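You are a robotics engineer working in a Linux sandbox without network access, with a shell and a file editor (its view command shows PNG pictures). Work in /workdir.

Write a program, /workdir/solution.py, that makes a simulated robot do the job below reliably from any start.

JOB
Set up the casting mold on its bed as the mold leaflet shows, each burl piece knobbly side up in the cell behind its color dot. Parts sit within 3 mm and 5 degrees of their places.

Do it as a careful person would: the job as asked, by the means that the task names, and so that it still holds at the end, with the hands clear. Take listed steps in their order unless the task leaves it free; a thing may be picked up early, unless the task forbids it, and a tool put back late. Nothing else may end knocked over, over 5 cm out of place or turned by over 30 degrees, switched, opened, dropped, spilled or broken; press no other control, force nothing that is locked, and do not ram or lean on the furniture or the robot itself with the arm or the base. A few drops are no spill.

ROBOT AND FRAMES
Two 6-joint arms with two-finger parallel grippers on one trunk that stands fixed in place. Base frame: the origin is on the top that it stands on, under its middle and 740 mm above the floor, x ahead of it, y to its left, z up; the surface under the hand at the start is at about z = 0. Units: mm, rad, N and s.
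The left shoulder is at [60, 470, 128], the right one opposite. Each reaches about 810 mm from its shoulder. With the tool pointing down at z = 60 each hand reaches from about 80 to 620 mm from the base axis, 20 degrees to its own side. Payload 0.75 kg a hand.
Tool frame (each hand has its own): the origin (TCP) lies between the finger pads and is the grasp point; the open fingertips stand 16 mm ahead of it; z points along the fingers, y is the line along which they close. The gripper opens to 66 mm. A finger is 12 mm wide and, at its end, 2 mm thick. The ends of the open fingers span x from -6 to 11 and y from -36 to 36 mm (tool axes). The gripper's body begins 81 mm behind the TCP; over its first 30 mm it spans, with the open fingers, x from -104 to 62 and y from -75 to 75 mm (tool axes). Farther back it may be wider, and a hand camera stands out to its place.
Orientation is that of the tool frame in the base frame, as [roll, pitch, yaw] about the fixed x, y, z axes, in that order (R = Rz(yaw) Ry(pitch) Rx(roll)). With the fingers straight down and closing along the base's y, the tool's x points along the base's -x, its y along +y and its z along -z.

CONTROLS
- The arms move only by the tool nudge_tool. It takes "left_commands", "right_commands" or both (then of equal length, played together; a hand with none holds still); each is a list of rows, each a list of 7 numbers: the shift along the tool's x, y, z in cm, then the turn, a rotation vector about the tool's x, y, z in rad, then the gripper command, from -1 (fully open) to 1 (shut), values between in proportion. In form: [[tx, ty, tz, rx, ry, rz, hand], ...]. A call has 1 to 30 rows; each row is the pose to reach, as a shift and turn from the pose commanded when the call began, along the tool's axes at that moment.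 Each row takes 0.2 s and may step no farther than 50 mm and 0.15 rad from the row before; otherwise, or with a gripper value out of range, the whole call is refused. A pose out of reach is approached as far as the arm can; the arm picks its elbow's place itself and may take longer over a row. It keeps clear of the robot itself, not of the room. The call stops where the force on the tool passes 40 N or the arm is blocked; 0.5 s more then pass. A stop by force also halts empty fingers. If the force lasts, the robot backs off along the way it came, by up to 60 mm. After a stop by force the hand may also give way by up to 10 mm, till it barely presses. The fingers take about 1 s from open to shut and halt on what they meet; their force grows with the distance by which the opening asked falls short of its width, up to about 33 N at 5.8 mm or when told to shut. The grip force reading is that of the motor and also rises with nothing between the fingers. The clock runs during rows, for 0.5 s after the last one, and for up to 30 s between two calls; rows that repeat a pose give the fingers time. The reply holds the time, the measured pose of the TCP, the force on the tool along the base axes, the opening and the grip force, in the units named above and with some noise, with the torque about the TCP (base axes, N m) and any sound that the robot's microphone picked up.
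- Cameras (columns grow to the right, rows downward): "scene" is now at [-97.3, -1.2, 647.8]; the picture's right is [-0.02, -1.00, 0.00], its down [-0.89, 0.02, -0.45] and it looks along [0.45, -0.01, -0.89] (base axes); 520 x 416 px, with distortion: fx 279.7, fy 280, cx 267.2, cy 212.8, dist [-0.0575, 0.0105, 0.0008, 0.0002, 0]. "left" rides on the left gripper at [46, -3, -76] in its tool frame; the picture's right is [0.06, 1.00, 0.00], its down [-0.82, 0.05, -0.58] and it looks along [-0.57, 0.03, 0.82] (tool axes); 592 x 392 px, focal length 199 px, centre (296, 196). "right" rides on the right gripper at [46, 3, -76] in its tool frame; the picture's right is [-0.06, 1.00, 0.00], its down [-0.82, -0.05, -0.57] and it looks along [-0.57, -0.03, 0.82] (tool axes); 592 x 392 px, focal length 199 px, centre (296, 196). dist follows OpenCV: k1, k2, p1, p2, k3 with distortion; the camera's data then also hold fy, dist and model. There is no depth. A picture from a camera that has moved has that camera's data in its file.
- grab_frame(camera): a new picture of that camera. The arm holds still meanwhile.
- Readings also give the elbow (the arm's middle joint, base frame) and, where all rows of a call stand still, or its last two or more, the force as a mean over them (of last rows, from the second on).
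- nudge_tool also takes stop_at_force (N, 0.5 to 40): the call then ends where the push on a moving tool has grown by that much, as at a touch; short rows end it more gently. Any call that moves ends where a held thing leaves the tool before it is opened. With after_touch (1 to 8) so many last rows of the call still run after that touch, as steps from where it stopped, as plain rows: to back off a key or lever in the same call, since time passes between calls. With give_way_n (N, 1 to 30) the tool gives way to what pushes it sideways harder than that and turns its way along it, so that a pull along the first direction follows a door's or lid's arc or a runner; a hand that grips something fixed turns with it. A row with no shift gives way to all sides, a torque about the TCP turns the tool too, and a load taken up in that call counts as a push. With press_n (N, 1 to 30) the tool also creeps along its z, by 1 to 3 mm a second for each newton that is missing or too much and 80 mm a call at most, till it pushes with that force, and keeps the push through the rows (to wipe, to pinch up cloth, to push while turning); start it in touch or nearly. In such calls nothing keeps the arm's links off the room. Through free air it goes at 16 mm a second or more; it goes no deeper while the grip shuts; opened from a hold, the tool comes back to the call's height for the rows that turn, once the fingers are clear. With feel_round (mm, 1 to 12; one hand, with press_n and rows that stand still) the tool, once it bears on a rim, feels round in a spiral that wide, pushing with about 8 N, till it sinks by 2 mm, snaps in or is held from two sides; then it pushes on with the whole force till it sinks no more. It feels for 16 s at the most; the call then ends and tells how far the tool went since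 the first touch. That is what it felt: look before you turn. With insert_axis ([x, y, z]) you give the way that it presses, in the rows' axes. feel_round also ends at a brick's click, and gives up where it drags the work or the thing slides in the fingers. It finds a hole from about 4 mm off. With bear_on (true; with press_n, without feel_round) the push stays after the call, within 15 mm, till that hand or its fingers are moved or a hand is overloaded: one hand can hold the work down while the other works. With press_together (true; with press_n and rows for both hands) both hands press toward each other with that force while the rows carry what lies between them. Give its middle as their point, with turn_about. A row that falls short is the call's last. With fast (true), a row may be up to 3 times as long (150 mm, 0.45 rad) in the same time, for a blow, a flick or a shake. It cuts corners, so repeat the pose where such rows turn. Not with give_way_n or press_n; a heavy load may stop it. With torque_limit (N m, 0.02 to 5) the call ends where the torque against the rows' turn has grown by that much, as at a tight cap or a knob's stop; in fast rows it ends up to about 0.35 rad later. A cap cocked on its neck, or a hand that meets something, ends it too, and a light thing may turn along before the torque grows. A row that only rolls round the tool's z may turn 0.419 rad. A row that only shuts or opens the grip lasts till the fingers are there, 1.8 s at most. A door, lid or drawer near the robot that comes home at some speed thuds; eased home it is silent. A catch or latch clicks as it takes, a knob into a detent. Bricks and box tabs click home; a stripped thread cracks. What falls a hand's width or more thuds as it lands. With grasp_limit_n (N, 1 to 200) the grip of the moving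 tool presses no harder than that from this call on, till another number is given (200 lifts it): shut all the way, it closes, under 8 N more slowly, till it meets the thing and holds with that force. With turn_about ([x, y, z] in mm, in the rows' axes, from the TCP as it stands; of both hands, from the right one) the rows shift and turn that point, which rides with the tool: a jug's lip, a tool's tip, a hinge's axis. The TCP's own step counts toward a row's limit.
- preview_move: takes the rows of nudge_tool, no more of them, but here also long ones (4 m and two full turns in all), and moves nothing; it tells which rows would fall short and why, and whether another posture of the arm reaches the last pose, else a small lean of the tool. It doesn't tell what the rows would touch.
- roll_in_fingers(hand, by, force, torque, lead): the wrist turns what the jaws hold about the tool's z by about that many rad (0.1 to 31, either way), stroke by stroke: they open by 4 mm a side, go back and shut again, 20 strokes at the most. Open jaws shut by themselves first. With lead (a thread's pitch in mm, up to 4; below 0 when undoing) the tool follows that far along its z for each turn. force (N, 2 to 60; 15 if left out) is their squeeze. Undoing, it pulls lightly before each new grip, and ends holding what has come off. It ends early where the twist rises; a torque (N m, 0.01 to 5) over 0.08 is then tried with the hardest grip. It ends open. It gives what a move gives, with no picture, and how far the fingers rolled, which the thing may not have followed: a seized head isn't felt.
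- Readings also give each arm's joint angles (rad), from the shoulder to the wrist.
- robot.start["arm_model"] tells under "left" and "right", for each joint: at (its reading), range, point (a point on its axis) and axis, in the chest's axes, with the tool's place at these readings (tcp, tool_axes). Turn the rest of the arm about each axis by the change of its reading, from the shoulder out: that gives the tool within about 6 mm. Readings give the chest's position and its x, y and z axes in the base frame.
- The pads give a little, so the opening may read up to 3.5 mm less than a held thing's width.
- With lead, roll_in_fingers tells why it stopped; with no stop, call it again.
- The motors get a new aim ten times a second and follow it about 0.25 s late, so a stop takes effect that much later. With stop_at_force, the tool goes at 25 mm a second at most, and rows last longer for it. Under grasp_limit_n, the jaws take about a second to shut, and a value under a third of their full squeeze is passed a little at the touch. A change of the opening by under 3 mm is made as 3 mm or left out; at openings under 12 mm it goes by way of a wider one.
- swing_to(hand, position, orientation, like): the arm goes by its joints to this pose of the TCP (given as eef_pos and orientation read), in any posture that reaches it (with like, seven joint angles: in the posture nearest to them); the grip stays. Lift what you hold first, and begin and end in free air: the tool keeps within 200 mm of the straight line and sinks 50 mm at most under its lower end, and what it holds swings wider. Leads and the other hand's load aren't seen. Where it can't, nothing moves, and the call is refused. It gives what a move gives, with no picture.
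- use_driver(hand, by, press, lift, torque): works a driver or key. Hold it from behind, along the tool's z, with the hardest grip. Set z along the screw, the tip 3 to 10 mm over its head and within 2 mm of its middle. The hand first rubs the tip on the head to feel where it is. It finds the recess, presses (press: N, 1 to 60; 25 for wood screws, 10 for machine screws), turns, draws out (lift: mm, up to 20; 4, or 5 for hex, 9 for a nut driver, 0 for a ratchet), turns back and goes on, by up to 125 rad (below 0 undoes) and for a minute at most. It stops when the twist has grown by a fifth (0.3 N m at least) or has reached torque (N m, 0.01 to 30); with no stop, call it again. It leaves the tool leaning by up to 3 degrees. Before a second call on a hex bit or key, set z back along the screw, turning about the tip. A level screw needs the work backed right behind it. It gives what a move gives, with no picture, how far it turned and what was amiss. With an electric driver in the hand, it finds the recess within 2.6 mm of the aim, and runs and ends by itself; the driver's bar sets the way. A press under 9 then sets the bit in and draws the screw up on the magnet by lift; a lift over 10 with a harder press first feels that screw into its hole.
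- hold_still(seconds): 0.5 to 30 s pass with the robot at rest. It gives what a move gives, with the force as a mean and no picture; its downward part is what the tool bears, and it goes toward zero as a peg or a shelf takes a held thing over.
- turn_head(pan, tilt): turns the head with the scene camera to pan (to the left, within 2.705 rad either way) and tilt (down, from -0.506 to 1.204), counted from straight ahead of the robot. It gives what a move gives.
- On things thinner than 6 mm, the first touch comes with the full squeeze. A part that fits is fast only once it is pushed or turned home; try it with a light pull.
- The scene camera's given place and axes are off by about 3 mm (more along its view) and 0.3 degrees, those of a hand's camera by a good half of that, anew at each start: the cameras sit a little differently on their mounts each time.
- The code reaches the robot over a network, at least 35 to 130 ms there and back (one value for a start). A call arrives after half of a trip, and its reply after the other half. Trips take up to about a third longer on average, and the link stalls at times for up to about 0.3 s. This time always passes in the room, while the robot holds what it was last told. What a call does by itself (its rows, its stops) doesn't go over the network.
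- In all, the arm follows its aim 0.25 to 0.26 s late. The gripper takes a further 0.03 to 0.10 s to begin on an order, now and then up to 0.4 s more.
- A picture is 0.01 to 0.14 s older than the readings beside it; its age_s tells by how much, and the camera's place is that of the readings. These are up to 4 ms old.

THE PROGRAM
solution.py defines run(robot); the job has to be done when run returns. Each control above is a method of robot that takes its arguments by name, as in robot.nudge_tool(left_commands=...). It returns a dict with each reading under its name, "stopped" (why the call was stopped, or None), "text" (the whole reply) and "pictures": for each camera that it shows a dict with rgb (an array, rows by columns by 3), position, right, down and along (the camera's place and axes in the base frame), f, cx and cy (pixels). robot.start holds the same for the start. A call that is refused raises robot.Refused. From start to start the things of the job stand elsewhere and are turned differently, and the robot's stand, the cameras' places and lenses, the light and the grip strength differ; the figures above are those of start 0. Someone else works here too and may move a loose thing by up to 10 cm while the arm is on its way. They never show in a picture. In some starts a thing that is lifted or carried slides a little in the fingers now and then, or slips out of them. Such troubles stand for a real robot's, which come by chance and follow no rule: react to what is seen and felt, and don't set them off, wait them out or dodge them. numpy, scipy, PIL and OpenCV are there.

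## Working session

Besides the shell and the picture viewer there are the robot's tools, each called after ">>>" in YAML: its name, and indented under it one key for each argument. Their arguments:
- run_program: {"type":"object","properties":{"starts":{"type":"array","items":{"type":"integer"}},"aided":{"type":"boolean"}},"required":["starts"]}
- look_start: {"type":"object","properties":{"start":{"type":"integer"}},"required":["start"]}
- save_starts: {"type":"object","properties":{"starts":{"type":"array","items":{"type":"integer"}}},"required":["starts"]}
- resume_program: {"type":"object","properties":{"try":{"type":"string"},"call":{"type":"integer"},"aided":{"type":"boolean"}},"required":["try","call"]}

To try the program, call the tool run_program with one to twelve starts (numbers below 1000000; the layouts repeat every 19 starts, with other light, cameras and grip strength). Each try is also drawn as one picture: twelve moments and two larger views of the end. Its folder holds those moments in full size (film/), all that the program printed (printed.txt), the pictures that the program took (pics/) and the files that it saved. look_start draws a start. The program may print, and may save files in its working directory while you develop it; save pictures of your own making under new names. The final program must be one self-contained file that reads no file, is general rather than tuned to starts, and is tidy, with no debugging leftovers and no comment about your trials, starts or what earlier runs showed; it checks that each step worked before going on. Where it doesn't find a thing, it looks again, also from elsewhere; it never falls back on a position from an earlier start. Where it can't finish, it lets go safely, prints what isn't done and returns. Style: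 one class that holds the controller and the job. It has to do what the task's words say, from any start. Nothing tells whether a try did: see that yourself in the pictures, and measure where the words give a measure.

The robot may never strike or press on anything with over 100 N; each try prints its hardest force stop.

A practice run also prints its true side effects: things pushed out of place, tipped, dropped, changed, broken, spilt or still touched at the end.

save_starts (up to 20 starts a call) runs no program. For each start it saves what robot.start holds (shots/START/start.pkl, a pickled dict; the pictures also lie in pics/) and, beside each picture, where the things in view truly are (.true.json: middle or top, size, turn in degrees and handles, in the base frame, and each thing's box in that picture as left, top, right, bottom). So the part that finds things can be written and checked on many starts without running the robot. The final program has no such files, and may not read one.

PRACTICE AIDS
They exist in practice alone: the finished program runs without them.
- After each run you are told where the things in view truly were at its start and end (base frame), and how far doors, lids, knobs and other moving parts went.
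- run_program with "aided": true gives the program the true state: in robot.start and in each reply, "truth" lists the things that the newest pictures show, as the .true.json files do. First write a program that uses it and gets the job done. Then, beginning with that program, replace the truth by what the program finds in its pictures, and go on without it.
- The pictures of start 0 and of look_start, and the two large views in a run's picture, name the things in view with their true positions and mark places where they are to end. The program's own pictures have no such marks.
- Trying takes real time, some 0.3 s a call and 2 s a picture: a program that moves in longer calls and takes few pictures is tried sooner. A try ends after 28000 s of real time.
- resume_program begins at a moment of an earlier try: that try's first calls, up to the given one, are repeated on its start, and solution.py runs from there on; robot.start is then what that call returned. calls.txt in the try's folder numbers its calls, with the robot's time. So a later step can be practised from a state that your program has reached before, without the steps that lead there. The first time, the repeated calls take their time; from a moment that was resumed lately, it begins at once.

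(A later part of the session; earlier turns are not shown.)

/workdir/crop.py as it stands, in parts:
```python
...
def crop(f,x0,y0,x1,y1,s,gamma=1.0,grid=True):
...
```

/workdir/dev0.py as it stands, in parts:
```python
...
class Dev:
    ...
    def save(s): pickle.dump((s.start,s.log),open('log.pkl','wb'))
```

>>> run_program:
  starts: [161,162,163,164,165,166,167,168,169,170,171,172]

```text
start 161: the program ran to its end; ended at 1507 s after 894 calls; force stops 0; side effects: none; picture: runs/074_start161/film.png
truly, at the start (base frame, mm): slotted side wall middle [132.0, 93.0, 23.0], turned 6.0 degrees; red clamp yoke middle [450.0, 175.0, 20.0], turned -168.0 degrees; slotted side wall middle [328.0, 287.0, 23.0], turned -134.0 degrees; red clamp yoke middle [438.0, -10.0, 20.0], turned 32.0 degrees; white mold divider middle [153.0, -60.0, 25.0], turned -66.0 degrees; white mold divider middle [171.0, -100.0, 25.0], turned -66.0 degrees; white mold divider middle [189.0, -140.0, 25.0], turned -66.0 degrees; white mold divider middle [207.0, -180.0, 25.0], turned -66.0 degrees; blue burl piece middle [316.0, -139.0, 17.0], turned -89.0 degrees; orange burl piece middle [504.0, -229.0, 17.0], turned 141.0 degrees; purple burl piece middle [429.0, -109.0, 17.0], turned 76.0 degrees; divider holder middle [180.0, -120.0, 8.0], turned -66.0 degrees; mold leaflet middle [599.0, 79.0, 133.0], turned -88.0 degrees; white oil strainer middle [303.0, 540.0, 21.0], turned -90.0 degrees
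truly, at the end (base frame, mm): slotted side wall middle [269.0, 50.0, 31.0], turned -90.0 degrees; red clamp yoke middle [310.0, -24.0, 47.0], turned -90.0 degrees; slotted side wall middle [351.0, 50.0, 31.0], turned 90.0 degrees; red clamp yoke middle [309.0, 123.0, 47.0], turned 90.0 degrees; white mold divider middle [309.0, 107.0, 34.0], turned -90.0 degrees; white mold divider middle [310.0, -7.0, 34.0], turned 90.0 degrees; white mold divider middle [310.0, 69.0, 34.0], turned 90.0 degrees; white mold divider middle [310.0, 31.0, 34.0], turned 90.0 degrees; blue burl piece middle [310.0, 89.0, 31.0], turned 92.0 degrees; orange burl piece middle [309.0, 49.0, 31.0], turned 89.0 degrees; purple burl piece middle [310.0, 12.0, 31.0], turned 90.0 degrees; white oil strainer middle [303.0, 540.0, 21.0], turned -90.0 degrees; red exhaust valve middle [303.0, 585.0, 17.0], turned -90.0 degrees; short green vane middle [303.0, 630.0, 20.0], turned 0.0 degrees; pump parts board middle [275.0, 645.0, 12.0], turned -90.0 degrees; short green vane middle [303.0, 670.0, 20.0], turned 0.0 degrees
The mold is set up.

start 162: the program ran to its end; ended at 1561 s after 979 calls; force stops 0; side effects: none; picture: runs/074_start162/film.png
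truly, at the start (base frame, mm): slotted side wall middle [138.0, 87.0, 23.0], turned -74.0 degrees; red clamp yoke middle [327.0, 167.0, 20.0], turned 52.0 degrees; slotted side wall middle [220.0, 199.0, 23.0], turned 101.0 degrees; red clamp yoke middle [192.0, -91.0, 20.0], turned -41.0 degrees; white mold divider middle [258.0, -237.0, 25.0], turned -127.0 degrees; white mold divider middle [231.0, -272.0, 25.0], turned -127.0 degrees; white mold divider middle [205.0, -307.0, 25.0], turned -127.0 degrees; white mold divider middle [178.0, -342.0, 25.0], turned -127.0 degrees; blue burl piece middle [346.0, -251.0, 17.0], turned -73.0 degrees; orange burl piece middle [526.0, -284.0, 17.0], turned 115.0 degrees; purple burl piece middle [420.0, -183.0, 17.0], turned -136.0 degrees; mold leaflet middle [566.0, 58.0, 133.0], turned -89.0 degrees; divider holder middle [218.0, -290.0, 8.0], turned -127.0 degrees; white oil strainer middle [303.0, 440.0, 21.0], turned -90.0 degrees
truly, at the end (base frame, mm): slotted side wall middle [351.0, -50.0, 31.0], turned 90.0 degrees; red clamp yoke middle [311.0, 22.0, 47.0], turned 90.0 degrees; slotted side wall middle [269.0, -51.0, 31.0], turned -90.0 degrees; red clamp yoke middle [310.0, -123.0, 47.0], turned 90.0 degrees; white mold divider middle [310.0, -107.0, 34.0], turned 90.0 degrees; white mold divider middle [310.0, -69.0, 34.0], turned 90.0 degrees; white mold divider middle [310.0, -31.0, 34.0], turned -90.0 degrees; white mold divider middle [310.0, 6.0, 34.0], turned 90.0 degrees; blue burl piece middle [309.0, -12.0, 31.0], turned -91.0 degrees; orange burl piece middle [309.0, -51.0, 31.0], turned -90.0 degrees; purple burl piece middle [310.0, -88.0, 31.0], turned -90.0 degrees; small steel washer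 middle [245.0, 505.0, 21.0], turned -90.0 degrees; red exhaust valve middle [303.0, 485.0, 17.0], turned -90.0 degrees; small steel washer middle [245.0, 565.0, 21.0], turned -90.0 degrees; white oil strainer middle [303.0, 440.0, 21.0], turned -90.0 degrees; short green vane middle [303.0, 530.0, 20.0], turned 0.0 degrees
Trouble: the left arm stopped: stopped in row 7 (left hand): the held thing left the tool; the commanded pose is now the measured one
Trouble: the right arm stopped: stopped in row 5 (right hand): the held thing left the tool; the commanded pose is now the measured one
The mold is set up.

start 163: the program ran to its end; ended at 1764 s after 1143 calls; force stops 0; side effects: none; picture: runs/074_start163/film.png
truly, at the start (base frame, mm): slotted side wall middle [401.0, 259.0, 23.0], turned 36.0 degrees; red clamp yoke middle [376.0, -17.0, 20.0], turned 168.0 degrees; slotted side wall middle [153.0, 67.0, 23.0], turned -158.0 degrees; red clamp yoke middle [247.0, 175.0, 20.0], turned 92.0 degrees; white mold divider middle [132.0, -213.0, 25.0], turned -79.0 degrees; white mold divider middle [140.0, -256.0, 25.0], turned -79.0 degrees; white mold divider middle [148.0, -299.0, 25.0], turned -79.0 degrees; white mold divider middle [157.0, -342.0, 25.0], turned -79.0 degrees; blue burl piece middle [240.0, -321.0, 17.0], turned -92.0 degrees; orange burl piece middle [261.0, -418.0, 17.0], turned 143.0 degrees; purple burl piece middle [326.0, -249.0, 17.0], turned -77.0 degrees; mold leaflet middle [532.0, -130.0, 133.0], turned -85.0 degrees; divider holder middle [144.0, -278.0, 8.0], turned -79.0 degrees; white oil strainer middle [253.0, 390.0, 21.0], turned -90.0 degrees
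truly, at the end (base frame, mm): slotted side wall middle [219.0, -100.0, 31.0], turned -90.0 degrees; red clamp yoke middle [260.0, -173.0, 47.0], turned -89.0 degrees; slotted side wall middle [301.0, -99.0, 31.0], turned 90.0 degrees; red clamp yoke middle [260.0, -27.0, 47.0], turned 90.0 degrees; white mold divider middle [260.0, -81.0, 34.0], turned -90.0 degrees; white mold divider middle [260.0, -157.0, 34.0], turned -89.0 degrees; white mold divider middle [260.0, -43.0, 34.0], turned 90.0 degrees; white mold divider middle [261.0, -119.0, 34.0], turned -90.0 degrees; blue burl piece middle [260.0, -61.0, 31.0], turned -92.0 degrees; orange burl piece middle [258.0, -98.0, 31.0], turned 90.0 degrees; purple burl piece middle [259.0, -137.0, 31.0], turned -92.0 degrees; short green vane middle [253.0, 480.0, 20.0], turned 0.0 degrees; short green vane middle [253.0, 520.0, 20.0], turned 0.0 degrees; tall brown vane middle [253.0, 560.0, 25.0], turned 0.0 degrees; small steel washer middle [195.0, 515.0, 21.0], turned -90.0 degrees; small steel washer middle [195.0, 455.0, 21.0], turned -90.0 degrees
Trouble: the right arm stopped: stopped in row 4 (right hand): the held thing left the tool; the commanded pose is now the measured one
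Trouble: the burl is not as it was seen
Not done: orange burl piece

start 164: the program ran to its end; ended at 1479 s after 912 calls; force stops 0; side effects: none; picture: runs/074_start164/film.png
truly, at the start (base frame, mm): slotted side wall middle [205.0, 103.0, 23.0], turned 2.0 degrees; red clamp yoke middle [443.0, 207.0, 20.0], turned -94.0 degrees; slotted side wall middle [246.0, 270.0, 23.0], turned 114.0 degrees; red clamp yoke middle [252.0, 153.0, 20.0], turned -89.0 degrees; white mold divider middle [147.0, -148.0, 25.0], turned -53.0 degrees; white mold divider middle [173.0, -183.0, 25.0], turned -53.0 degrees; white mold divider middle [200.0, -218.0, 25.0], turned -53.0 degrees; white mold divider middle [226.0, -253.0, 25.0], turned -53.0 degrees; blue burl piece middle [347.0, -321.0, 17.0], turned -73.0 degrees; orange burl piece middle [458.0, -408.0, 17.0], turned 52.0 degrees; purple burl piece middle [392.0, -189.0, 17.0], turned -87.0 degrees; mold leaflet middle [576.0, -67.0, 133.0], turned -79.0 degrees; divider holder middle [187.0, -201.0, 8.0], turned -53.0 degrees; white oil strainer middle [303.0, 440.0, 21.0], turned -90.0 degrees
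truly, at the end (base frame, mm): slotted side wall middle [351.0, -50.0, 31.0], turned 90.0 degrees; red clamp yoke middle [310.0, -123.0, 47.0], turned 91.0 degrees; slotted side wall middle [269.0, -51.0, 31.0], turned -90.0 degrees; red clamp yoke middle [310.0, 22.0, 47.0], turned -90.0 degrees; white mold divider middle [310.0, 7.0, 34.0], turned 90.0 degrees; white mold divider middle [310.0, -31.0, 34.0], turned 90.0 degrees; white mold divider middle [310.0, -69.0, 34.0], turned 90.0 degrees; white mold divider middle [310.0, -107.0, 34.0], turned -90.0 degrees; blue burl piece middle [310.0, -12.0, 31.0], turned -90.0 degrees; orange burl piece middle [309.0, -49.0, 31.0], turned -90.0 degrees; purple burl piece middle [310.0, -88.0, 31.0], turned 90.0 degrees; small steel washer middle [245.0, 505.0, 21.0], turned -90.0 degrees; small steel washer middle [245.0, 565.0, 21.0], turned -90.0 degrees; red exhaust valve middle [303.0, 485.0, 17.0], turned -90.0 degrees; short green vane middle [303.0, 530.0, 20.0], turned 0.0 degrees; white oil strainer middle [303.0, 440.0, 21.0], turned -90.0 degrees
The mold is set up.

start 165: the program ran to its end; ended at 2449 s after 1551 calls; force stops 0; side effects: none; picture: runs/074_start165/film.png
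truly, at the start (base frame, mm): slotted side wall middle [76.0, 167.0, 23.0], turned 113.0 degrees; red clamp yoke middle [486.0, 335.0, 20.0], turned -47.0 degrees; slotted side wall middle [287.0, 224.0, 23.0], turned -23.0 degrees; red clamp yoke middle [387.0, 104.0, 20.0], turned -18.0 degrees; white mold divider middle [92.0, -122.0, 25.0], turned -73.0 degrees; white mold divider middle [105.0, -164.0, 25.0], turned -73.0 degrees; white mold divider middle [118.0, -206.0, 25.0], turned -73.0 degrees; white mold divider middle [131.0, -248.0, 25.0], turned -73.0 degrees; blue burl piece middle [388.0, -176.0, 17.0], turned 152.0 degrees; orange burl piece middle [229.0, -305.0, 17.0], turned -21.0 degrees; purple burl piece middle [246.0, -152.0, 17.0], turned -97.0 degrees; mold leaflet middle [555.0, 48.0, 133.0], turned -89.0 degrees; divider holder middle [111.0, -185.0, 8.0], turned -73.0 degrees
truly, at the end (base frame, mm): slotted side wall middle [219.0, 51.0, 31.0], turned -90.0 degrees; red clamp yoke middle [261.0, -22.0, 47.0], turned 90.0 degrees; slotted side wall middle [301.0, 51.0, 31.0], turned 90.0 degrees; red clamp yoke middle [260.0, 124.0, 47.0], turned -90.0 degrees; white mold divider middle [260.0, -6.0, 34.0], turned 90.0 degrees; white mold divider middle [260.0, 31.0, 34.0], turned -90.0 degrees; white mold divider middle [260.0, 107.0, 34.0], turned -90.0 degrees; white mold divider middle [260.0, 69.0, 34.0], turned 90.0 degrees; blue burl piece middle [260.0, 88.0, 31.0], turned 89.0 degrees; orange burl piece middle [260.0, 52.0, 31.0], turned 89.0 degrees; purple burl piece middle [258.0, 12.0, 31.0], turned 91.0 degrees; white oil strainer middle [253.0, 540.0, 21.0], turned -90.0 degrees; red exhaust valve middle [253.0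, 585.0, 17.0], turned -90.0 degrees; small steel washer middle [195.0, 605.0, 21.0], turned -90.0 degrees; short green vane middle [253.0, 630.0, 20.0], turned 0.0 degrees; flat middle plate middle [364.0, 575.0, 15.0], turned -90.0 degrees
Trouble: out of place: left yoke
Trouble: the left arm stopped: stopped in row 7 (left hand): the held thing left the tool; the commanded pose is now the measured one
The mold is set up.

start 166: the program ran to its end; ended at 1464 s after 924 calls; force stops 0; side effects: none; picture: runs/074_start166/film.png
truly, at the start (base frame, mm): slotted side wall middle [110.0, 29.0, 23.0], turned 104.0 degrees; red clamp yoke middle [261.0, 238.0, 20.0], turned -74.0 degrees; slotted side wall middle [420.0, 277.0, 23.0], turned -14.0 degrees; red clamp yoke middle [58.0, 201.0, 20.0], turned 2.0 degrees; white mold divider middle [183.0, -236.0, 25.0], turned -73.0 degrees; white mold divider middle [196.0, -278.0, 25.0], turned -73.0 degrees; white mold divider middle [209.0, -320.0, 25.0], turned -73.0 degrees; white mold divider middle [222.0, -362.0, 25.0], turned -73.0 degrees; blue burl piece middle [327.0, -248.0, 17.0], turned 92.0 degrees; orange burl piece middle [309.0, -348.0, 17.0], turned -54.0 degrees; purple burl piece middle [303.0, -192.0, 17.0], turned 94.0 degrees; mold leaflet middle [508.0, -134.0, 133.0], turned -80.0 degrees; divider holder middle [203.0, -299.0, 8.0], turned -73.0 degrees
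truly, at the end (base frame, mm): slotted side wall middle [301.0, -50.0, 31.0], turned 90.0 degrees; red clamp yoke middle [260.0, 23.0, 47.0], turned 90.0 degrees; slotted side wall middle [219.0, -50.0, 31.0], turned -90.0 degrees; red clamp yoke middle [259.0, -123.0, 47.0], turned -90.0 degrees; white mold divider middle [259.0, -107.0, 34.0], turned -90.0 degrees; white mold divider middle [259.0, -69.0, 34.0], turned -90.0 degrees; white mold divider middle [260.0, -31.0, 34.0], turned 90.0 degrees; white mold divider middle [260.0, 7.0, 34.0], turned 90.0 degrees; blue burl piece middle [260.0, -13.0, 31.0], turned -91.0 degrees; orange burl piece middle [260.0, -49.0, 31.0], turned -90.0 degrees; purple burl piece middle [260.0, -87.0, 31.0], turned -93.0 degrees; red exhaust valve middle [253.0, 485.0, 17.0], turned -90.0 degrees; short green vane middle [253.0, 530.0, 20.0], turned 0.0 degrees; small steel washer middle [195.0, 505.0, 21.0], turned -90.0 degrees; white oil strainer middle [253.0, 440.0, 21.0], turned -90.0 degrees; short green vane middle [253.0, 570.0, 20.0], turned 0.0 degrees
Trouble: the right arm stopped: stopped in row 7 (right hand): the held thing left the tool; the commanded pose is now the measured one
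The mold is set up.

start 167: the program ran to its end; ended at 1671 s after 1066 calls; force stops 0; side effects: none; picture: runs/074_start167/film.png
truly, at the start (base frame, mm): slotted side wall middle [258.0, 325.0, 23.0], turned 23.0 degrees; red clamp yoke middle [513.0, 320.0, 20.0], turned -105.0 degrees; slotted side wall middle [169.0, 32.0, 23.0], turned 119.0 degrees; red clamp yoke middle [410.0, 153.0, 20.0], turned 39.0 degrees; white mold divider middle [206.0, -104.0, 25.0], turned -96.0 degrees; white mold divider middle [202.0, -148.0, 25.0], turned -96.0 degrees; white mold divider middle [197.0, -192.0, 25.0], turned -96.0 degrees; white mold divider middle [193.0, -235.0, 25.0], turned -96.0 degrees; blue burl piece middle [301.0, -228.0, 17.0], turned -60.0 degrees; orange burl piece middle [286.0, -327.0, 17.0], turned -62.0 degrees; purple burl piece middle [414.0, -110.0, 17.0], turned -131.0 degrees; divider holder middle [199.0, -170.0, 8.0], turned -96.0 degrees; mold leaflet middle [584.0, -59.0, 133.0], turned -84.0 degrees
truly, at the end (base frame, mm): slotted side wall middle [351.0, 51.0, 31.0], turned 90.0 degrees; red clamp yoke middle [309.0, 123.0, 47.0], turned -90.0 degrees; slotted side wall middle [269.0, 51.0, 31.0], turned -90.0 degrees; red clamp yoke middle [309.0, -22.0, 47.0], turned 90.0 degrees; white mold divider middle [310.0, 108.0, 34.0], turned -90.0 degrees; white mold divider middle [310.0, 69.0, 34.0], turned -90.0 degrees; white mold divider middle [310.0, 31.0, 34.0], turned -90.0 degrees; white mold divider middle [310.0, -7.0, 34.0], turned 90.0 degrees; blue burl piece middle [310.0, 88.0, 31.0], turned -93.0 degrees; orange burl piece middle [309.0, 51.0, 31.0], turned -89.0 degrees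; purple burl piece middle [309.0, 12.0, 31.0], turned -89.0 degrees; white oil strainer middle [303.0, 540.0, 21.0], turned -90.0 degrees; small steel washer middle [245.0, 605.0, 21.0], turned -90.0 degrees; red exhaust valve middle [303.0, 585.0, 17.0], turned -90.0 degrees; short green vane middle [303.0, 630.0, 20.0], turned 0.0 degrees; pump parts board middle [275.0, 645.0, 12.0], turned -90.0 degrees
Trouble: the right arm stopped: stopped in row 5 (right hand): the held thing left the tool; the commanded pose is now the measured one
Trouble: the burl is not as it was seen
The mold is set up.

start 168: the program ran to its end; ended at 1456 s after 933 calls; force stops 0; side effects: none; picture: runs/074_start168/film.png
truly, at the start (base frame, mm): slotted side wall middle [294.0, 269.0, 23.0], turned -109.0 degrees; red clamp yoke middle [516.0, 322.0, 20.0], turned -50.0 degrees; slotted side wall middle [133.0, 171.0, 23.0], turned -93.0 degrees; red clamp yoke middle [389.0, 263.0, 20.0], turned 137.0 degrees; white mold divider middle [260.0, -137.0, 25.0], turned -109.0 degrees; white mold divider middle [246.0, -178.0, 25.0], turned -109.0 degrees; white mold divider middle [231.0, -220.0, 25.0], turned -109.0 degrees; white mold divider middle [216.0, -261.0, 25.0], turned -109.0 degrees; blue burl piece middle [350.0, -190.0, 17.0], turned -83.0 degrees; orange burl piece middle [350.0, -281.0, 17.0], turned -63.0 degrees; purple burl piece middle [347.0, -109.0, 17.0], turned -95.0 degrees; divider holder middle [238.0, -199.0, 8.0], turned -109.0 degrees; mold leaflet middle [580.0, 23.0, 133.0], turned -93.0 degrees
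truly, at the end (base frame, mm): slotted side wall middle [269.0, 50.0, 31.0], turned -90.0 degrees; red clamp yoke middle [310.0, -23.0, 47.0], turned -90.0 degrees; slotted side wall middle [351.0, 50.0, 31.0], turned 90.0 degrees; red clamp yoke middle [310.0, 123.0, 47.0], turned -90.0 degrees; white mold divider middle [310.0, 31.0, 34.0], turned -90.0 degrees; white mold divider middle [309.0, 107.0, 34.0], turned 90.0 degrees; white mold divider middle [309.0, 69.0, 34.0], turned -90.0 degrees; white mold divider middle [310.0, -7.0, 34.0], turned 90.0 degrees; blue burl piece middle [308.0, 88.0, 31.0], turned -90.0 degrees; orange burl piece middle [310.0, 49.0, 31.0], turned -92.0 degrees; purple burl piece middle [310.0, 12.0, 31.0], turned -90.0 degrees; white oil strainer middle [303.0, 540.0, 21.0], turned -90.0 degrees; small steel washer middle [245.0, 605.0, 21.0], turned -90.0 degrees; red exhaust valve middle [303.0, 585.0, 17.0], turned -90.0 degrees; short green vane middle [303.0, 630.0, 20.0], turned 0.0 degrees; small steel washer middle [245.0, 665.0, 21.0], turned -90.0 degrees
The mold is set up.

start 169: the program ran to its end; ended at 1429 s after 901 calls; force stops 0; side effects: none; picture: runs/074_start169/film.png
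truly, at the start (base frame, mm): slotted side wall middle [288.0, 138.0, 23.0], turned 2.0 degrees; red clamp yoke middle [363.0, 232.0, 20.0], turned 29.0 degrees; slotted side wall middle [162.0, 22.0, 23.0], turned 38.0 degrees; red clamp yoke middle [423.0, 55.0, 20.0], turned 176.0 degrees; white mold divider middle [282.0, -289.0, 25.0], turned -110.0 degrees; white mold divider middle [266.0, -330.0, 25.0], turned -110.0 degrees; white mold divider middle [251.0, -371.0, 25.0], turned -110.0 degrees; white mold divider middle [236.0, -412.0, 25.0], turned -110.0 degrees; blue burl piece middle [417.0, -321.0, 17.0], turned 83.0 degrees; orange burl piece middle [470.0, -371.0, 17.0], turned -94.0 degrees; purple burl piece middle [449.0, -216.0, 17.0], turned -124.0 degrees; flat middle plate middle [414.0, 425.0, 15.0], turned -90.0 degrees; plate rest middle [410.0, 425.0, 6.0], turned -90.0 degrees; short green vane middle [303.0, 480.0, 20.0], turned 0.0 degrees; divider holder middle [259.0, -351.0, 8.0], turned -110.0 degrees; red exhaust valve middle [303.0, 435.0, 17.0], turned -90.0 degrees
truly, at the end (base frame, mm): slotted side wall middle [351.0, -99.0, 31.0], turned 90.0 degrees; red clamp yoke middle [311.0, -26.0, 47.0], turned 90.0 degrees; slotted side wall middle [269.0, -99.0, 31.0], turned -90.0 degrees; red clamp yoke middle [310.0, -172.0, 47.0], turned 90.0 degrees; white mold divider middle [310.0, -81.0, 34.0], turned 90.0 degrees; white mold divider middle [310.0, -156.0, 34.0], turned 90.0 degrees; white mold divider middle [310.0, -119.0, 34.0], turned -90.0 degrees; white mold divider middle [310.0, -43.0, 34.0], turned 90.0 degrees; blue burl piece middle [310.0, -63.0, 31.0], turned -90.0 degrees; orange burl piece middle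 [311.0, -99.0, 31.0], turned 89.0 degrees; purple burl piece middle [310.0, -137.0, 31.0], turned 90.0 degrees; small steel washer middle [245.0, 515.0, 21.0], turned -90.0 degrees; small steel washer middle [245.0, 455.0, 21.0], turned -90.0 degrees; short green vane middle [303.0, 480.0, 20.0], turned 0.0 degrees; short green vane middle [303.0, 520.0, 20.0], turned 0.0 degrees; pump parts board middle [275.0, 495.0, 12.0], turned -90.0 degrees
The mold is set up.

start 170: the program ran to its end; ended at 1626 s after 1019 calls; force stops 0; side effects: none; picture: runs/074_start170/film.png
truly, at the start (base frame, mm): slotted side wall middle [62.0, 205.0, 23.0], turned 105.0 degrees; red clamp yoke middle [299.0, 423.0, 20.0], turned 95.0 degrees; slotted side wall middle [322.0, 328.0, 23.0], turned -9.0 degrees; red clamp yoke middle [195.0, 238.0, 20.0], turned 157.0 degrees; white mold divider middle [229.0, -145.0, 25.0], turned -103.0 degrees; white mold divider middle [219.0, -188.0, 25.0], turned -103.0 degrees; white mold divider middle [209.0, -231.0, 25.0], turned -103.0 degrees; white mold divider middle [200.0, -273.0, 25.0], turned -103.0 degrees; blue burl piece middle [362.0, -204.0, 17.0], turned 9.0 degrees; orange burl piece middle [359.0, -300.0, 17.0], turned 56.0 degrees; purple burl piece middle [314.0, -89.0, 17.0], turned -69.0 degrees; mold leaflet middle [510.0, -1.0, 133.0], turned -89.0 degrees; divider holder middle [214.0, -209.0, 8.0], turned -103.0 degrees
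truly, at the end (base frame, mm): slotted side wall middle [301.0, 51.0, 31.0], turned 90.0 degrees; red clamp yoke middle [259.0, 124.0, 47.0], turned -90.0 degrees; slotted side wall middle [219.0, 51.0, 31.0], turned -90.0 degrees; red clamp yoke middle [260.0, -22.0, 47.0], turned 89.0 degrees; white mold divider middle [260.0, 69.0, 34.0], turned -90.0 degrees; white mold divider middle [260.0, 107.0, 34.0], turned -90.0 degrees; white mold divider middle [260.0, -7.0, 34.0], turned -90.0 degrees; white mold divider middle [260.0, 31.0, 34.0], turned 90.0 degrees; blue burl piece middle [261.0, 90.0, 31.0], turned 89.0 degrees; orange burl piece middle [260.0, 50.0, 31.0], turned -90.0 degrees; purple burl piece middle [260.0, 11.0, 31.0], turned -91.0 degrees; white oil strainer middle [253.0, 540.0, 21.0], turned -90.0 degrees; red exhaust valve middle [253.0, 585.0, 17.0], turned -90.0 degrees; small steel washer middle [195.0, 605.0, 21.0], turned -90.0 degrees; short green vane middle [253.0, 630.0, 20.0], turned 0.0 degrees; flat middle plate middle [364.0, 575.0, 15.0], turned -90.0 degrees
Trouble: the burl is not where it was seen
The mold is set up.

start 171: the program ran to its end; ended at 1600 s after 999 calls; force stops 0; side effects: none; picture: runs/074_start171/film.png
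truly, at the start (base frame, mm): slotted side wall middle [106.0, 113.0, 23.0], turned -127.0 degrees; red clamp yoke middle [502.0, 302.0, 20.0], turned 133.0 degrees; slotted side wall middle [214.0, 269.0, 23.0], turned -102.0 degrees; red clamp yoke middle [349.0, 245.0, 20.0], turned -125.0 degrees; white mold divider middle [179.0, -144.0, 25.0], turned -62.0 degrees; white mold divider middle [200.0, -183.0, 25.0], turned -62.0 degrees; white mold divider middle [221.0, -222.0, 25.0], turned -62.0 degrees; white mold divider middle [242.0, -260.0, 25.0], turned -62.0 degrees; blue burl piece middle [429.0, -136.0, 17.0], turned -101.0 degrees; orange burl piece middle [423.0, -270.0, 17.0], turned -146.0 degrees; purple burl piece middle [417.0, 51.0, 17.0], turned -141.0 degrees; divider holder middle [211.0, -202.0, 8.0], turned -62.0 degrees; mold leaflet middle [593.0, -27.0, 133.0], turned -90.0 degrees
truly, at the end (base frame, mm): slotted side wall middle [269.0, 51.0, 31.0], turned -90.0 degrees; red clamp yoke middle [309.0, -23.0, 47.0], turned 90.0 degrees; slotted side wall middle [351.0, 51.0, 31.0], turned 90.0 degrees; red clamp yoke middle [309.0, 124.0, 47.0], turned -90.0 degrees; white mold divider middle [310.0, 32.0, 34.0], turned -90.0 degrees; white mold divider middle [310.0, -7.0, 34.0], turned -90.0 degrees; white mold divider middle [310.0, 107.0, 34.0], turned 90.0 degrees; white mold divider middle [310.0, 69.0, 34.0], turned 90.0 degrees; blue burl piece middle [311.0, 88.0, 31.0], turned 91.0 degrees; orange burl piece middle [310.0, 50.0, 31.0], turned -89.0 degrees; purple burl piece middle [309.0, 12.0, 31.0], turned -90.0 degrees; white oil strainer middle [303.0, 540.0, 21.0], turned -90.0 degrees; small steel washer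 middle [245.0, 605.0, 21.0], turned -90.0 degrees; red exhaust valve middle [303.0, 585.0, 17.0], turned -90.0 degrees; short green vane middle [303.0, 630.0, 20.0], turned 0.0 degrees; pump parts board middle [275.0, 645.0, 12.0], turned -90.0 degrees
The mold is set up.

start 172: the program ran to its end; ended at 1396 s after 883 calls; force stops 0; side effects: none; picture: runs/074_start172/film.png
truly, at the start (base frame, mm): slotted side wall middle [228.0, 264.0, 23.0], turned -44.0 degrees; red clamp yoke middle [539.0, 343.0, 20.0], turned 159.0 degrees; slotted side wall middle [360.0, 315.0, 23.0], turned 93.0 degrees; red clamp yoke middle [384.0, 149.0, 20.0], turned -156.0 degrees; white mold divider middle [117.0, -165.0, 25.0], turned -58.0 degrees; white mold divider middle [140.0, -203.0, 25.0], turned -58.0 degrees; white mold divider middle [164.0, -240.0, 25.0], turned -58.0 degrees; white mold divider middle [187.0, -277.0, 25.0], turned -58.0 degrees; blue burl piece middle [295.0, -294.0, 17.0], turned 34.0 degrees; orange burl piece middle [378.0, -269.0, 17.0], turned 174.0 degrees; purple burl piece middle [344.0, -177.0, 17.0], turned -148.0 degrees; divider holder middle [152.0, -221.0, 8.0], turned -58.0 degrees; mold leaflet middle [583.0, -40.0, 133.0], turned -87.0 degrees; white oil strainer middle [303.0, 490.0, 21.0], turned -90.0 degrees
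truly, at the end (base frame, mm): slotted side wall middle [351.0, 1.0, 31.0], turned 90.0 degrees; red clamp yoke middle [311.0, -72.0, 47.0], turned 90.0 degrees; slotted side wall middle [269.0, 1.0, 31.0], turned -90.0 degrees; red clamp yoke middle [310.0, 73.0, 47.0], turned -90.0 degrees; white mold divider middle [310.0, -57.0, 34.0], turned -90.0 degrees; white mold divider middle [310.0, -19.0, 34.0], turned 90.0 degrees; white mold divider middle [310.0, 19.0, 34.0], turned 90.0 degrees; white mold divider middle [310.0, 57.0, 34.0], turned 90.0 degrees; blue burl piece middle [309.0, 38.0, 31.0], turned 88.0 degrees; orange burl piece middle [310.0, 0.0, 31.0], turned 88.0 degrees; purple burl piece middle [309.0, -38.0, 31.0], turned 89.0 degrees; small steel washer middle [245.0, 555.0, 21.0], turned -90.0 degrees; white oil strainer middle [303.0, 490.0, 21.0], turned -90.0 degrees; red exhaust valve middle [303.0, 535.0, 17.0], turned -90.0 degrees; short green vane middle [303.0, 580.0, 20.0], turned 0.0 degrees; small steel washer middle [245.0, 615.0, 21.0], turned -90.0 degrees
The mold is set up.
```

```bash
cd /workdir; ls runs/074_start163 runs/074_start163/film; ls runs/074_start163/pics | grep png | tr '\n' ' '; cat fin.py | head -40
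```

```text
runs/074_start163:
calls.txt
film
film.png
pics
printed.txt
solution.py

runs/074_start163/film:
00_0s.png
01_51s.png
02_99s.png
03_161s.png
04_257s.png
05_402s.png
06_649s.png
07_787s.png
08_949s.png
09_1168s.png
10_1438s.png
11_1764s.png
000_left.png 000_right.png 000_scene.png 005_scene.png 009_right.png 012_right.png 016_right.png 019_right.png 023_right.png 028_left.png 031_left.png 035_left.png 038_left.png 042_left.png 046_left.png 048_left.png 071_left.png 078_left.png 1029_right.png 1034_left.png 1036_left.png 1050_left.png 1069_left.png 1127_left.png 1131_right.png 1133_right.png 1148_right.png 1155_right.png 1202_right.png 1207_left.png 138_left.png 143_right.png 145_right.png 168_right.png 175_right.png 215_right.png 220_right.png 222_right.png 240_right.png 248_right.png 270_right.png 293_right.png 296_right.png 298_right.png 317_right.png 326_right.png 348_right.png 368_right.png 371_right.png 373_right.png 391_right.png 398_right.png 428_right.png 450_right.png 454_right.png 456_right.png 474_right.png 481_right.png 506_right.png 529_right.png 532_right.png 536_right.png 556_scene.png 559_left.png 564_right.png 568_right.png 586_left.png 589_left.png 599_left.png 618_right.png 620_right.png 624_scene.png 628_left.png 631_left.png 637_right.png 653_right.png 676_right.png 678_right.png 694_right.png 700_right.png 729_right.png 732_right.png 735_right.png 767_right.png 771_right.png 773_right.png 786_right.png 793_right.png 821_right.png 824_right.png 827_right.png 851_right.png 855_right.png 878_right.png 881_right.png 906_right.png 910_right.png 933_right.png 936_right.png 938_right.png 953_right.png 960_right.png 987_right.png 990_right.png 993_right.png """fin.py RUN... : last true places of the parts against their nominal places (aided runs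 only)"""
import pickle,glob,sys,numpy as np
for pat in sys.argv[1:]:
  for f in sorted(glob.glob(f'runs/{pat}*/log.pkl')):
    st,log=pickle.load(open(f,'rb')); T={}
    for n,k,r in log:
        for t in r.get('truth') or []:
            if 'burl' in t['name']: T[t['name']]=t
    out=[]
    for n,y in (('blue',38),('orange',0),('purple',-38)):
        t=T[n+' burl piece']; c=np.array(t['centre'])
        out.append('(%d %d %d)'%((c[0]-10+25)%50-25,(c[1]-y+25)%50-25,(t['yaw']+180)%180-90))
    print(f[5:16],*out)
```

View /workdir/runs/074_start163/film.png

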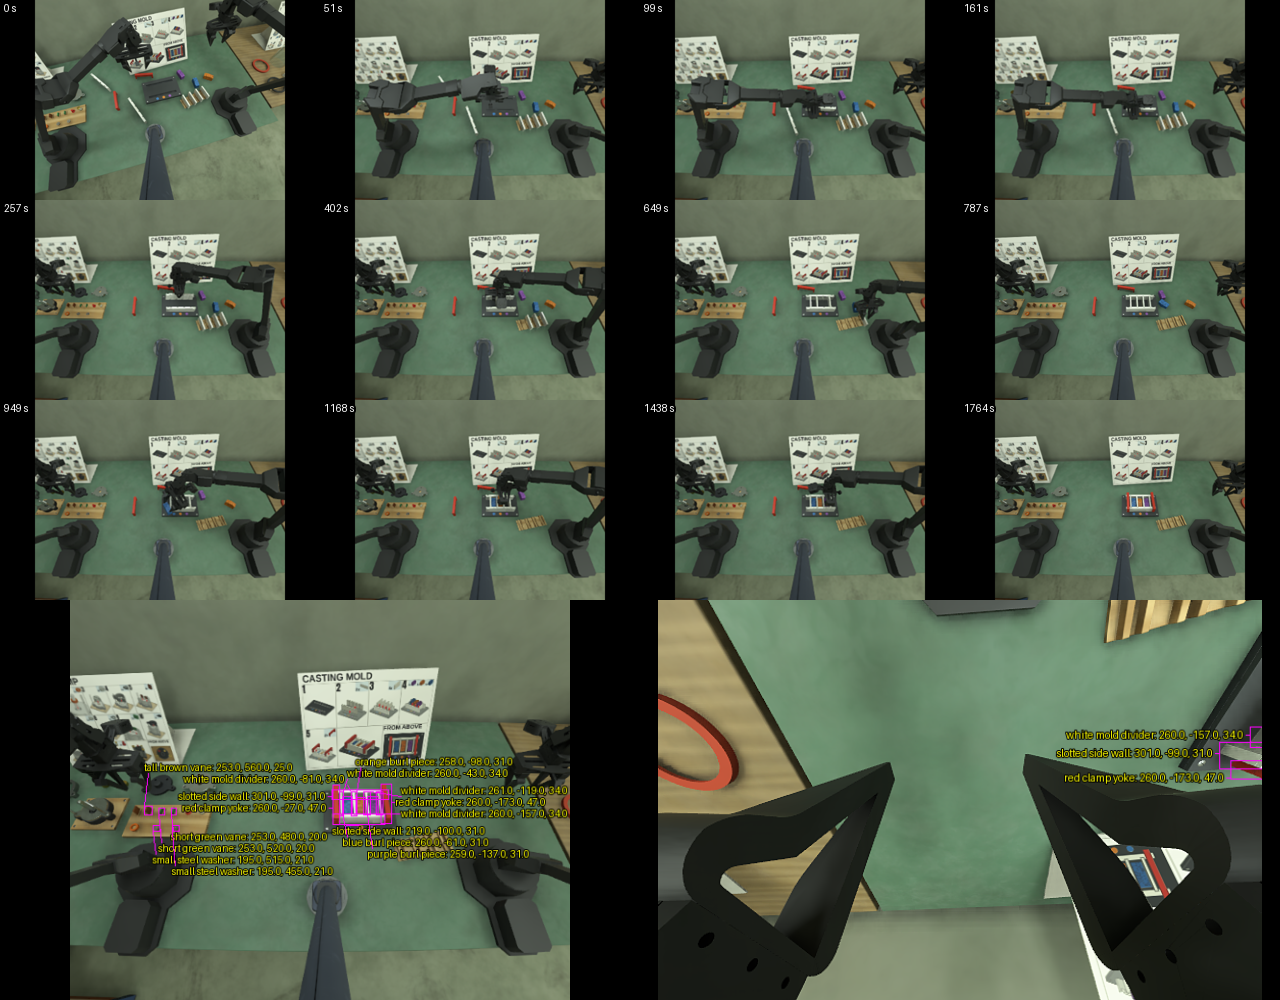

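```bash
cd /workdir && cd runs/074_start163/pics && python - <<'EOF'
from PIL import Image, ImageDraw
fs=['821','824','827','851','855','878','881','906','910','933']
W=Image.new('RGB',(5*300,2*330))
for k,f in enumerate(fs):
    im=Image.open(f+'_right.png').convert('RGB').crop((221,20,371,185)).resize((300,330),Image.LANCZOS)
    ImageDraw.Draw(im).text((3,3),f,fill=(255,255,0)); W.paste(im,(300*(k%5),330*(k//5)))
W.save('/workdir/tmp/m163.png')
EOF
cd /workdir; grep -n "grab" runs/074_start163/calls.txt | awk '{print $1,$2}' | sed 's/^[0-9]*://' | tr '\n' ';' | cut -c1-1500
```

```text
4 6.9;7 15.2;10 19.1;13 23.4;16 26.2;19 29.7;23 37.8;26 41.7;29 45.6;32 48.4;35 52.3;38 56.9;40 58.4;58 86.8;64 94.1;113 185.9;117 196.5;119 197.9;139 230.0;146 238.8;182 300.9;186 311.7;188 313.1;205 337.3;212 346.2;233 379.5;254 408.1;257 411.4;259 412.7;277 437.2;285 447.7;306 480.6;325 505.8;328 512.6;330 513.9;347 541.0;354 549.9;382 599.7;403 628.5;407 639.2;409 640.4;426 665.2;433 674.1;457 713.6;479 743.5;482 748.3;486 757.1;505 786.6;508 793.8;513 806.5;517 812.5;534 840.4;537 842.3;547 860.0;565 891.3;567 892.6;571 900.9;575 910.2;578 915.2;584 930.6;599 952.5;622 983.9;624 985.2;639 1007.1;645 1014.5;673 1055.5;676 1057.9;679 1065.0;710 1110.3;714 1122.0;716 1123.5;729 1143.2;736 1152.1;763 1191.2;766 1193.5;769 1200.3;792 1232.5;796 1236.3;819 1269.8;822 1272.8;846 1307.1;850 1311.1;873 1344.3;876 1347.7;878 1349.3;892 1368.2;899 1377.2;926 1416.5;929 1418.7;932 1421.2;967 1471.0;972 1480.5;974 1482.1;988 1501.4;1006 1526.8;1063 1628.7;1067 1637.6;1069 1639.5;1084 1662.3;1091 1671.2;1137 1744.3;1142 1758.7;
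```

View /workdir/tmp/m163.png

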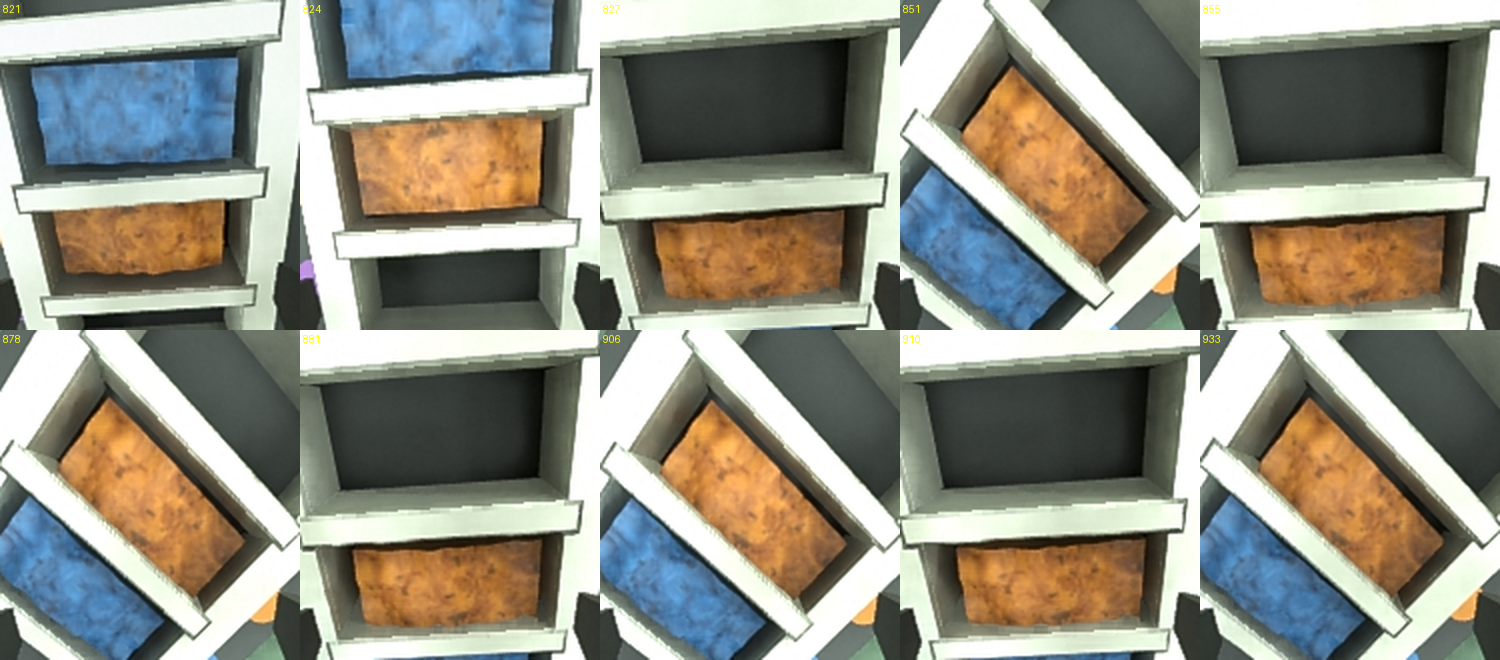

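```bash
cd /workdir && for d in runs/053_start* runs/071_start*; do grep -E "RESET|CENTRED|PINCHED" $d/dbg.txt | sed 's/^\[[0-9]* [0-9]*s\] //' | awk -v d=${d: -3} '/RESET/{s=s" "$0; n++} /PINCHED/{s=s" "substr($2,1,1)} /CENTRED/{if(n) print d, s, "=>", $0; s=""; n=0}' | sed 's/RESET//g; s/CENTRED//; s/  */ /g'; done; grep -n "def by_outline" -A42 src/a_vision.py
```

```text
118 ora 2.1 [ 1.9 0.9 -1.6] => ora 1.3 [-0.2 0.4 -0.8] 
124 pur 2.0 [-0.2 -2. -0.3] => pur 1.0 [-0.9 0.5 -0.9] 
125 ora 2.2 [0.2 2.2 0.4] => ora 0.4 [-0.3 0.3 0.8] 
126 pur 2.2 [-0.8 -2. 0. ] => pur 0.4 [ 0.4 -0.1 0.6] 
127 ora 1.8 [-0.9 1.5 0.3] => ora 1.3 [-1.3 0.2 0.9] 
128 ora 2.3 [-2.3 0.1 -1.8] => ora 1.2 [-1.2 0.3 -0.5] 
128 pur 1.9 [-1.9 -0.2 -2.3] => pur 1.3 [-1.3 0.2 -2.3] 
129 ora 2.2 [0.9 2.1 0.1] => ora 0.6 [0. 0.4 0.3] 
130 ora 2.0 [ 0.7 -1.9 -0.7] => ora 0.9 [-0.2 -0.8 -2. ] 
131 ora 2.6 [-2.3 1.3 -0. ] ora 2.8 [-2.3 1.6 -0.1] => ora 1.4 [-0.9 1.3 0.3] 
132 ora 2.0 [1.7 0.9 0.2] => ora 0.5 [0.4 0.5 0.3] 
133 pur 1.9 [-0.8 1.7 -0.1] => pur 1.3 [-1.2 -0. 1.8] 
134 pur 2.6 [-1.1 -2.4 0.9] pur 1.9 [-0.9 -1.6 0.9] => pur 1.1 [ 0.8 1. -0.2] 
149 [-0.6 2.3 0.3] l => blu 0.8 [-0.6 0.1 -0. ] 
150 [-0. -1.9 1.5] r => blu 1.3 [ 0.4 -1.3 0.9] 
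151 [ 0.8 -0.1 -2.9] l => pur 0.1 [-0.1 -0.3 -1.9] 
152 [-1.6 -1.8 0.6] l => ora 0.5 [-0.6 0.1 0.6] 
153 [-0.1 1.8 1.8] r => pur 1.2 [0.8 0.6 1.3] 
155 [ 0.6 -2.2 -1.3] l => ora 0.6 [ 0.5 -0.3 -0.3] 
155 [ 0.6 -1.4 -2.9] l => pur 0.8 [-0.7 -0.8 -0.4] 
156 [-1. -2. -1.5] l => ora 1.5 [1.5 0. 0.8] 
157 [ 0.7 1.7 -0.3] l => ora 0.3 [-0.2 -0.2 0.4] 
158 [-0.9 -0.8 3.2] l => blu 0.8 [0.7 0.6 2.3] 
464:def by_outline(view, burl):
465-    """A burl piece's pose, bettered by the outline of its lit top as seen from straight above."""
466-    spots = np.mgrid[-33:33:.25, -16:16:.25].T
467-    on_top = np.dstack([spots, np.full(spots.shape[:2], burl.shape.size[2])])
468-    pixels = project(view, carry(burl.pose, on_top))[0]
469-    light = sample(view.image, pixels).max(2)
470-    lit = (sample(hue_map(view, burl.shape.colour), pixels) > .2) & (light > .65 * np.median(light))
471-    lit = cv2.morphologyEx(np.uint8(lit), cv2.MORPH_OPEN, np.ones((9, 9)))
472-    middle, size, angle = cv2.minAreaRect(np.float32(spots[lit > 0]))
473-    if np.abs(np.sort(size) - burl.shape.size[1::-1]).max() > 3:
474-        return burl.pose
475-    return burl.pose @ shift(*middle) @ turn(z=np.radians((angle + 45) % 90 - 45))
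476-
477-
478-def top_pattern(shape, rest):
479-    """42 points along the top of a resting shape, then 48 points just round it."""
480-    ends = carry(resting(shape, rest), shape.boxes.transpose(0, 2, 1))
481-    low, high = ends.min(1), ends.max(1)
482-    spots = np.random.default_rng(0).uniform(low.min(0) - 9, high.max(0) + 9, (3000, 3))
483-    outside = np.maximum(low - spots[:, None], spots[:, None] - high)[..., :2].max(2)
484-    distance = outside.min(1)
485-    spots[:, 2] = np.where(outside <= np.maximum(distance, 0)[:, None], high[:, 2], 0).max(1)
486-    inner = spots[distance < -1][:42]
487-    return np.vstack([inner[inner[:, 0].argsort()], spots[(distance > 3) & (distance < 8)][:48]])
488-
489-
490-def search_top(view, paint, seeds, shape, rest, floor_at):
491-    """The best score, seed and pose of a resting shape whose top is centred on one of the seeds."""
492-    placed, pattern = resting(shape, rest), top_pattern(shape, rest)
493-    height = top_of(shape, placed)
494-    floor = floor_at(at_height(view, seeds, height + BED_TOP))
495-    feet = at_height(view, seeds, height + floor) - (0, 0, height)
496-    lopsided = shape is YOKE and rest is LYING
497-    best = Record(score=-2)
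498-    for yaw in np.arange(0, 2 * PI if lopsided else PI, 5 / shape.size[0]):
499-        seen = sample(paint, project(view, feet[:, None] + carry(turn(z=yaw), pattern))[0])
500-        thirds = seen[:, :42].reshape(-1, 3, 14).mean(2)
501-        scores = (thirds.min(1) + thirds.mean(1)) / 2 - seen[:, 42:].mean(1)
502-        k = scores.argmax()
503-        if scores[k] > best.score:
504-            best = Record(score=scores[k], seed=k, pose=pose(feet[k]) @ turn(z=yaw) @ placed)
505-    return best
506-
```

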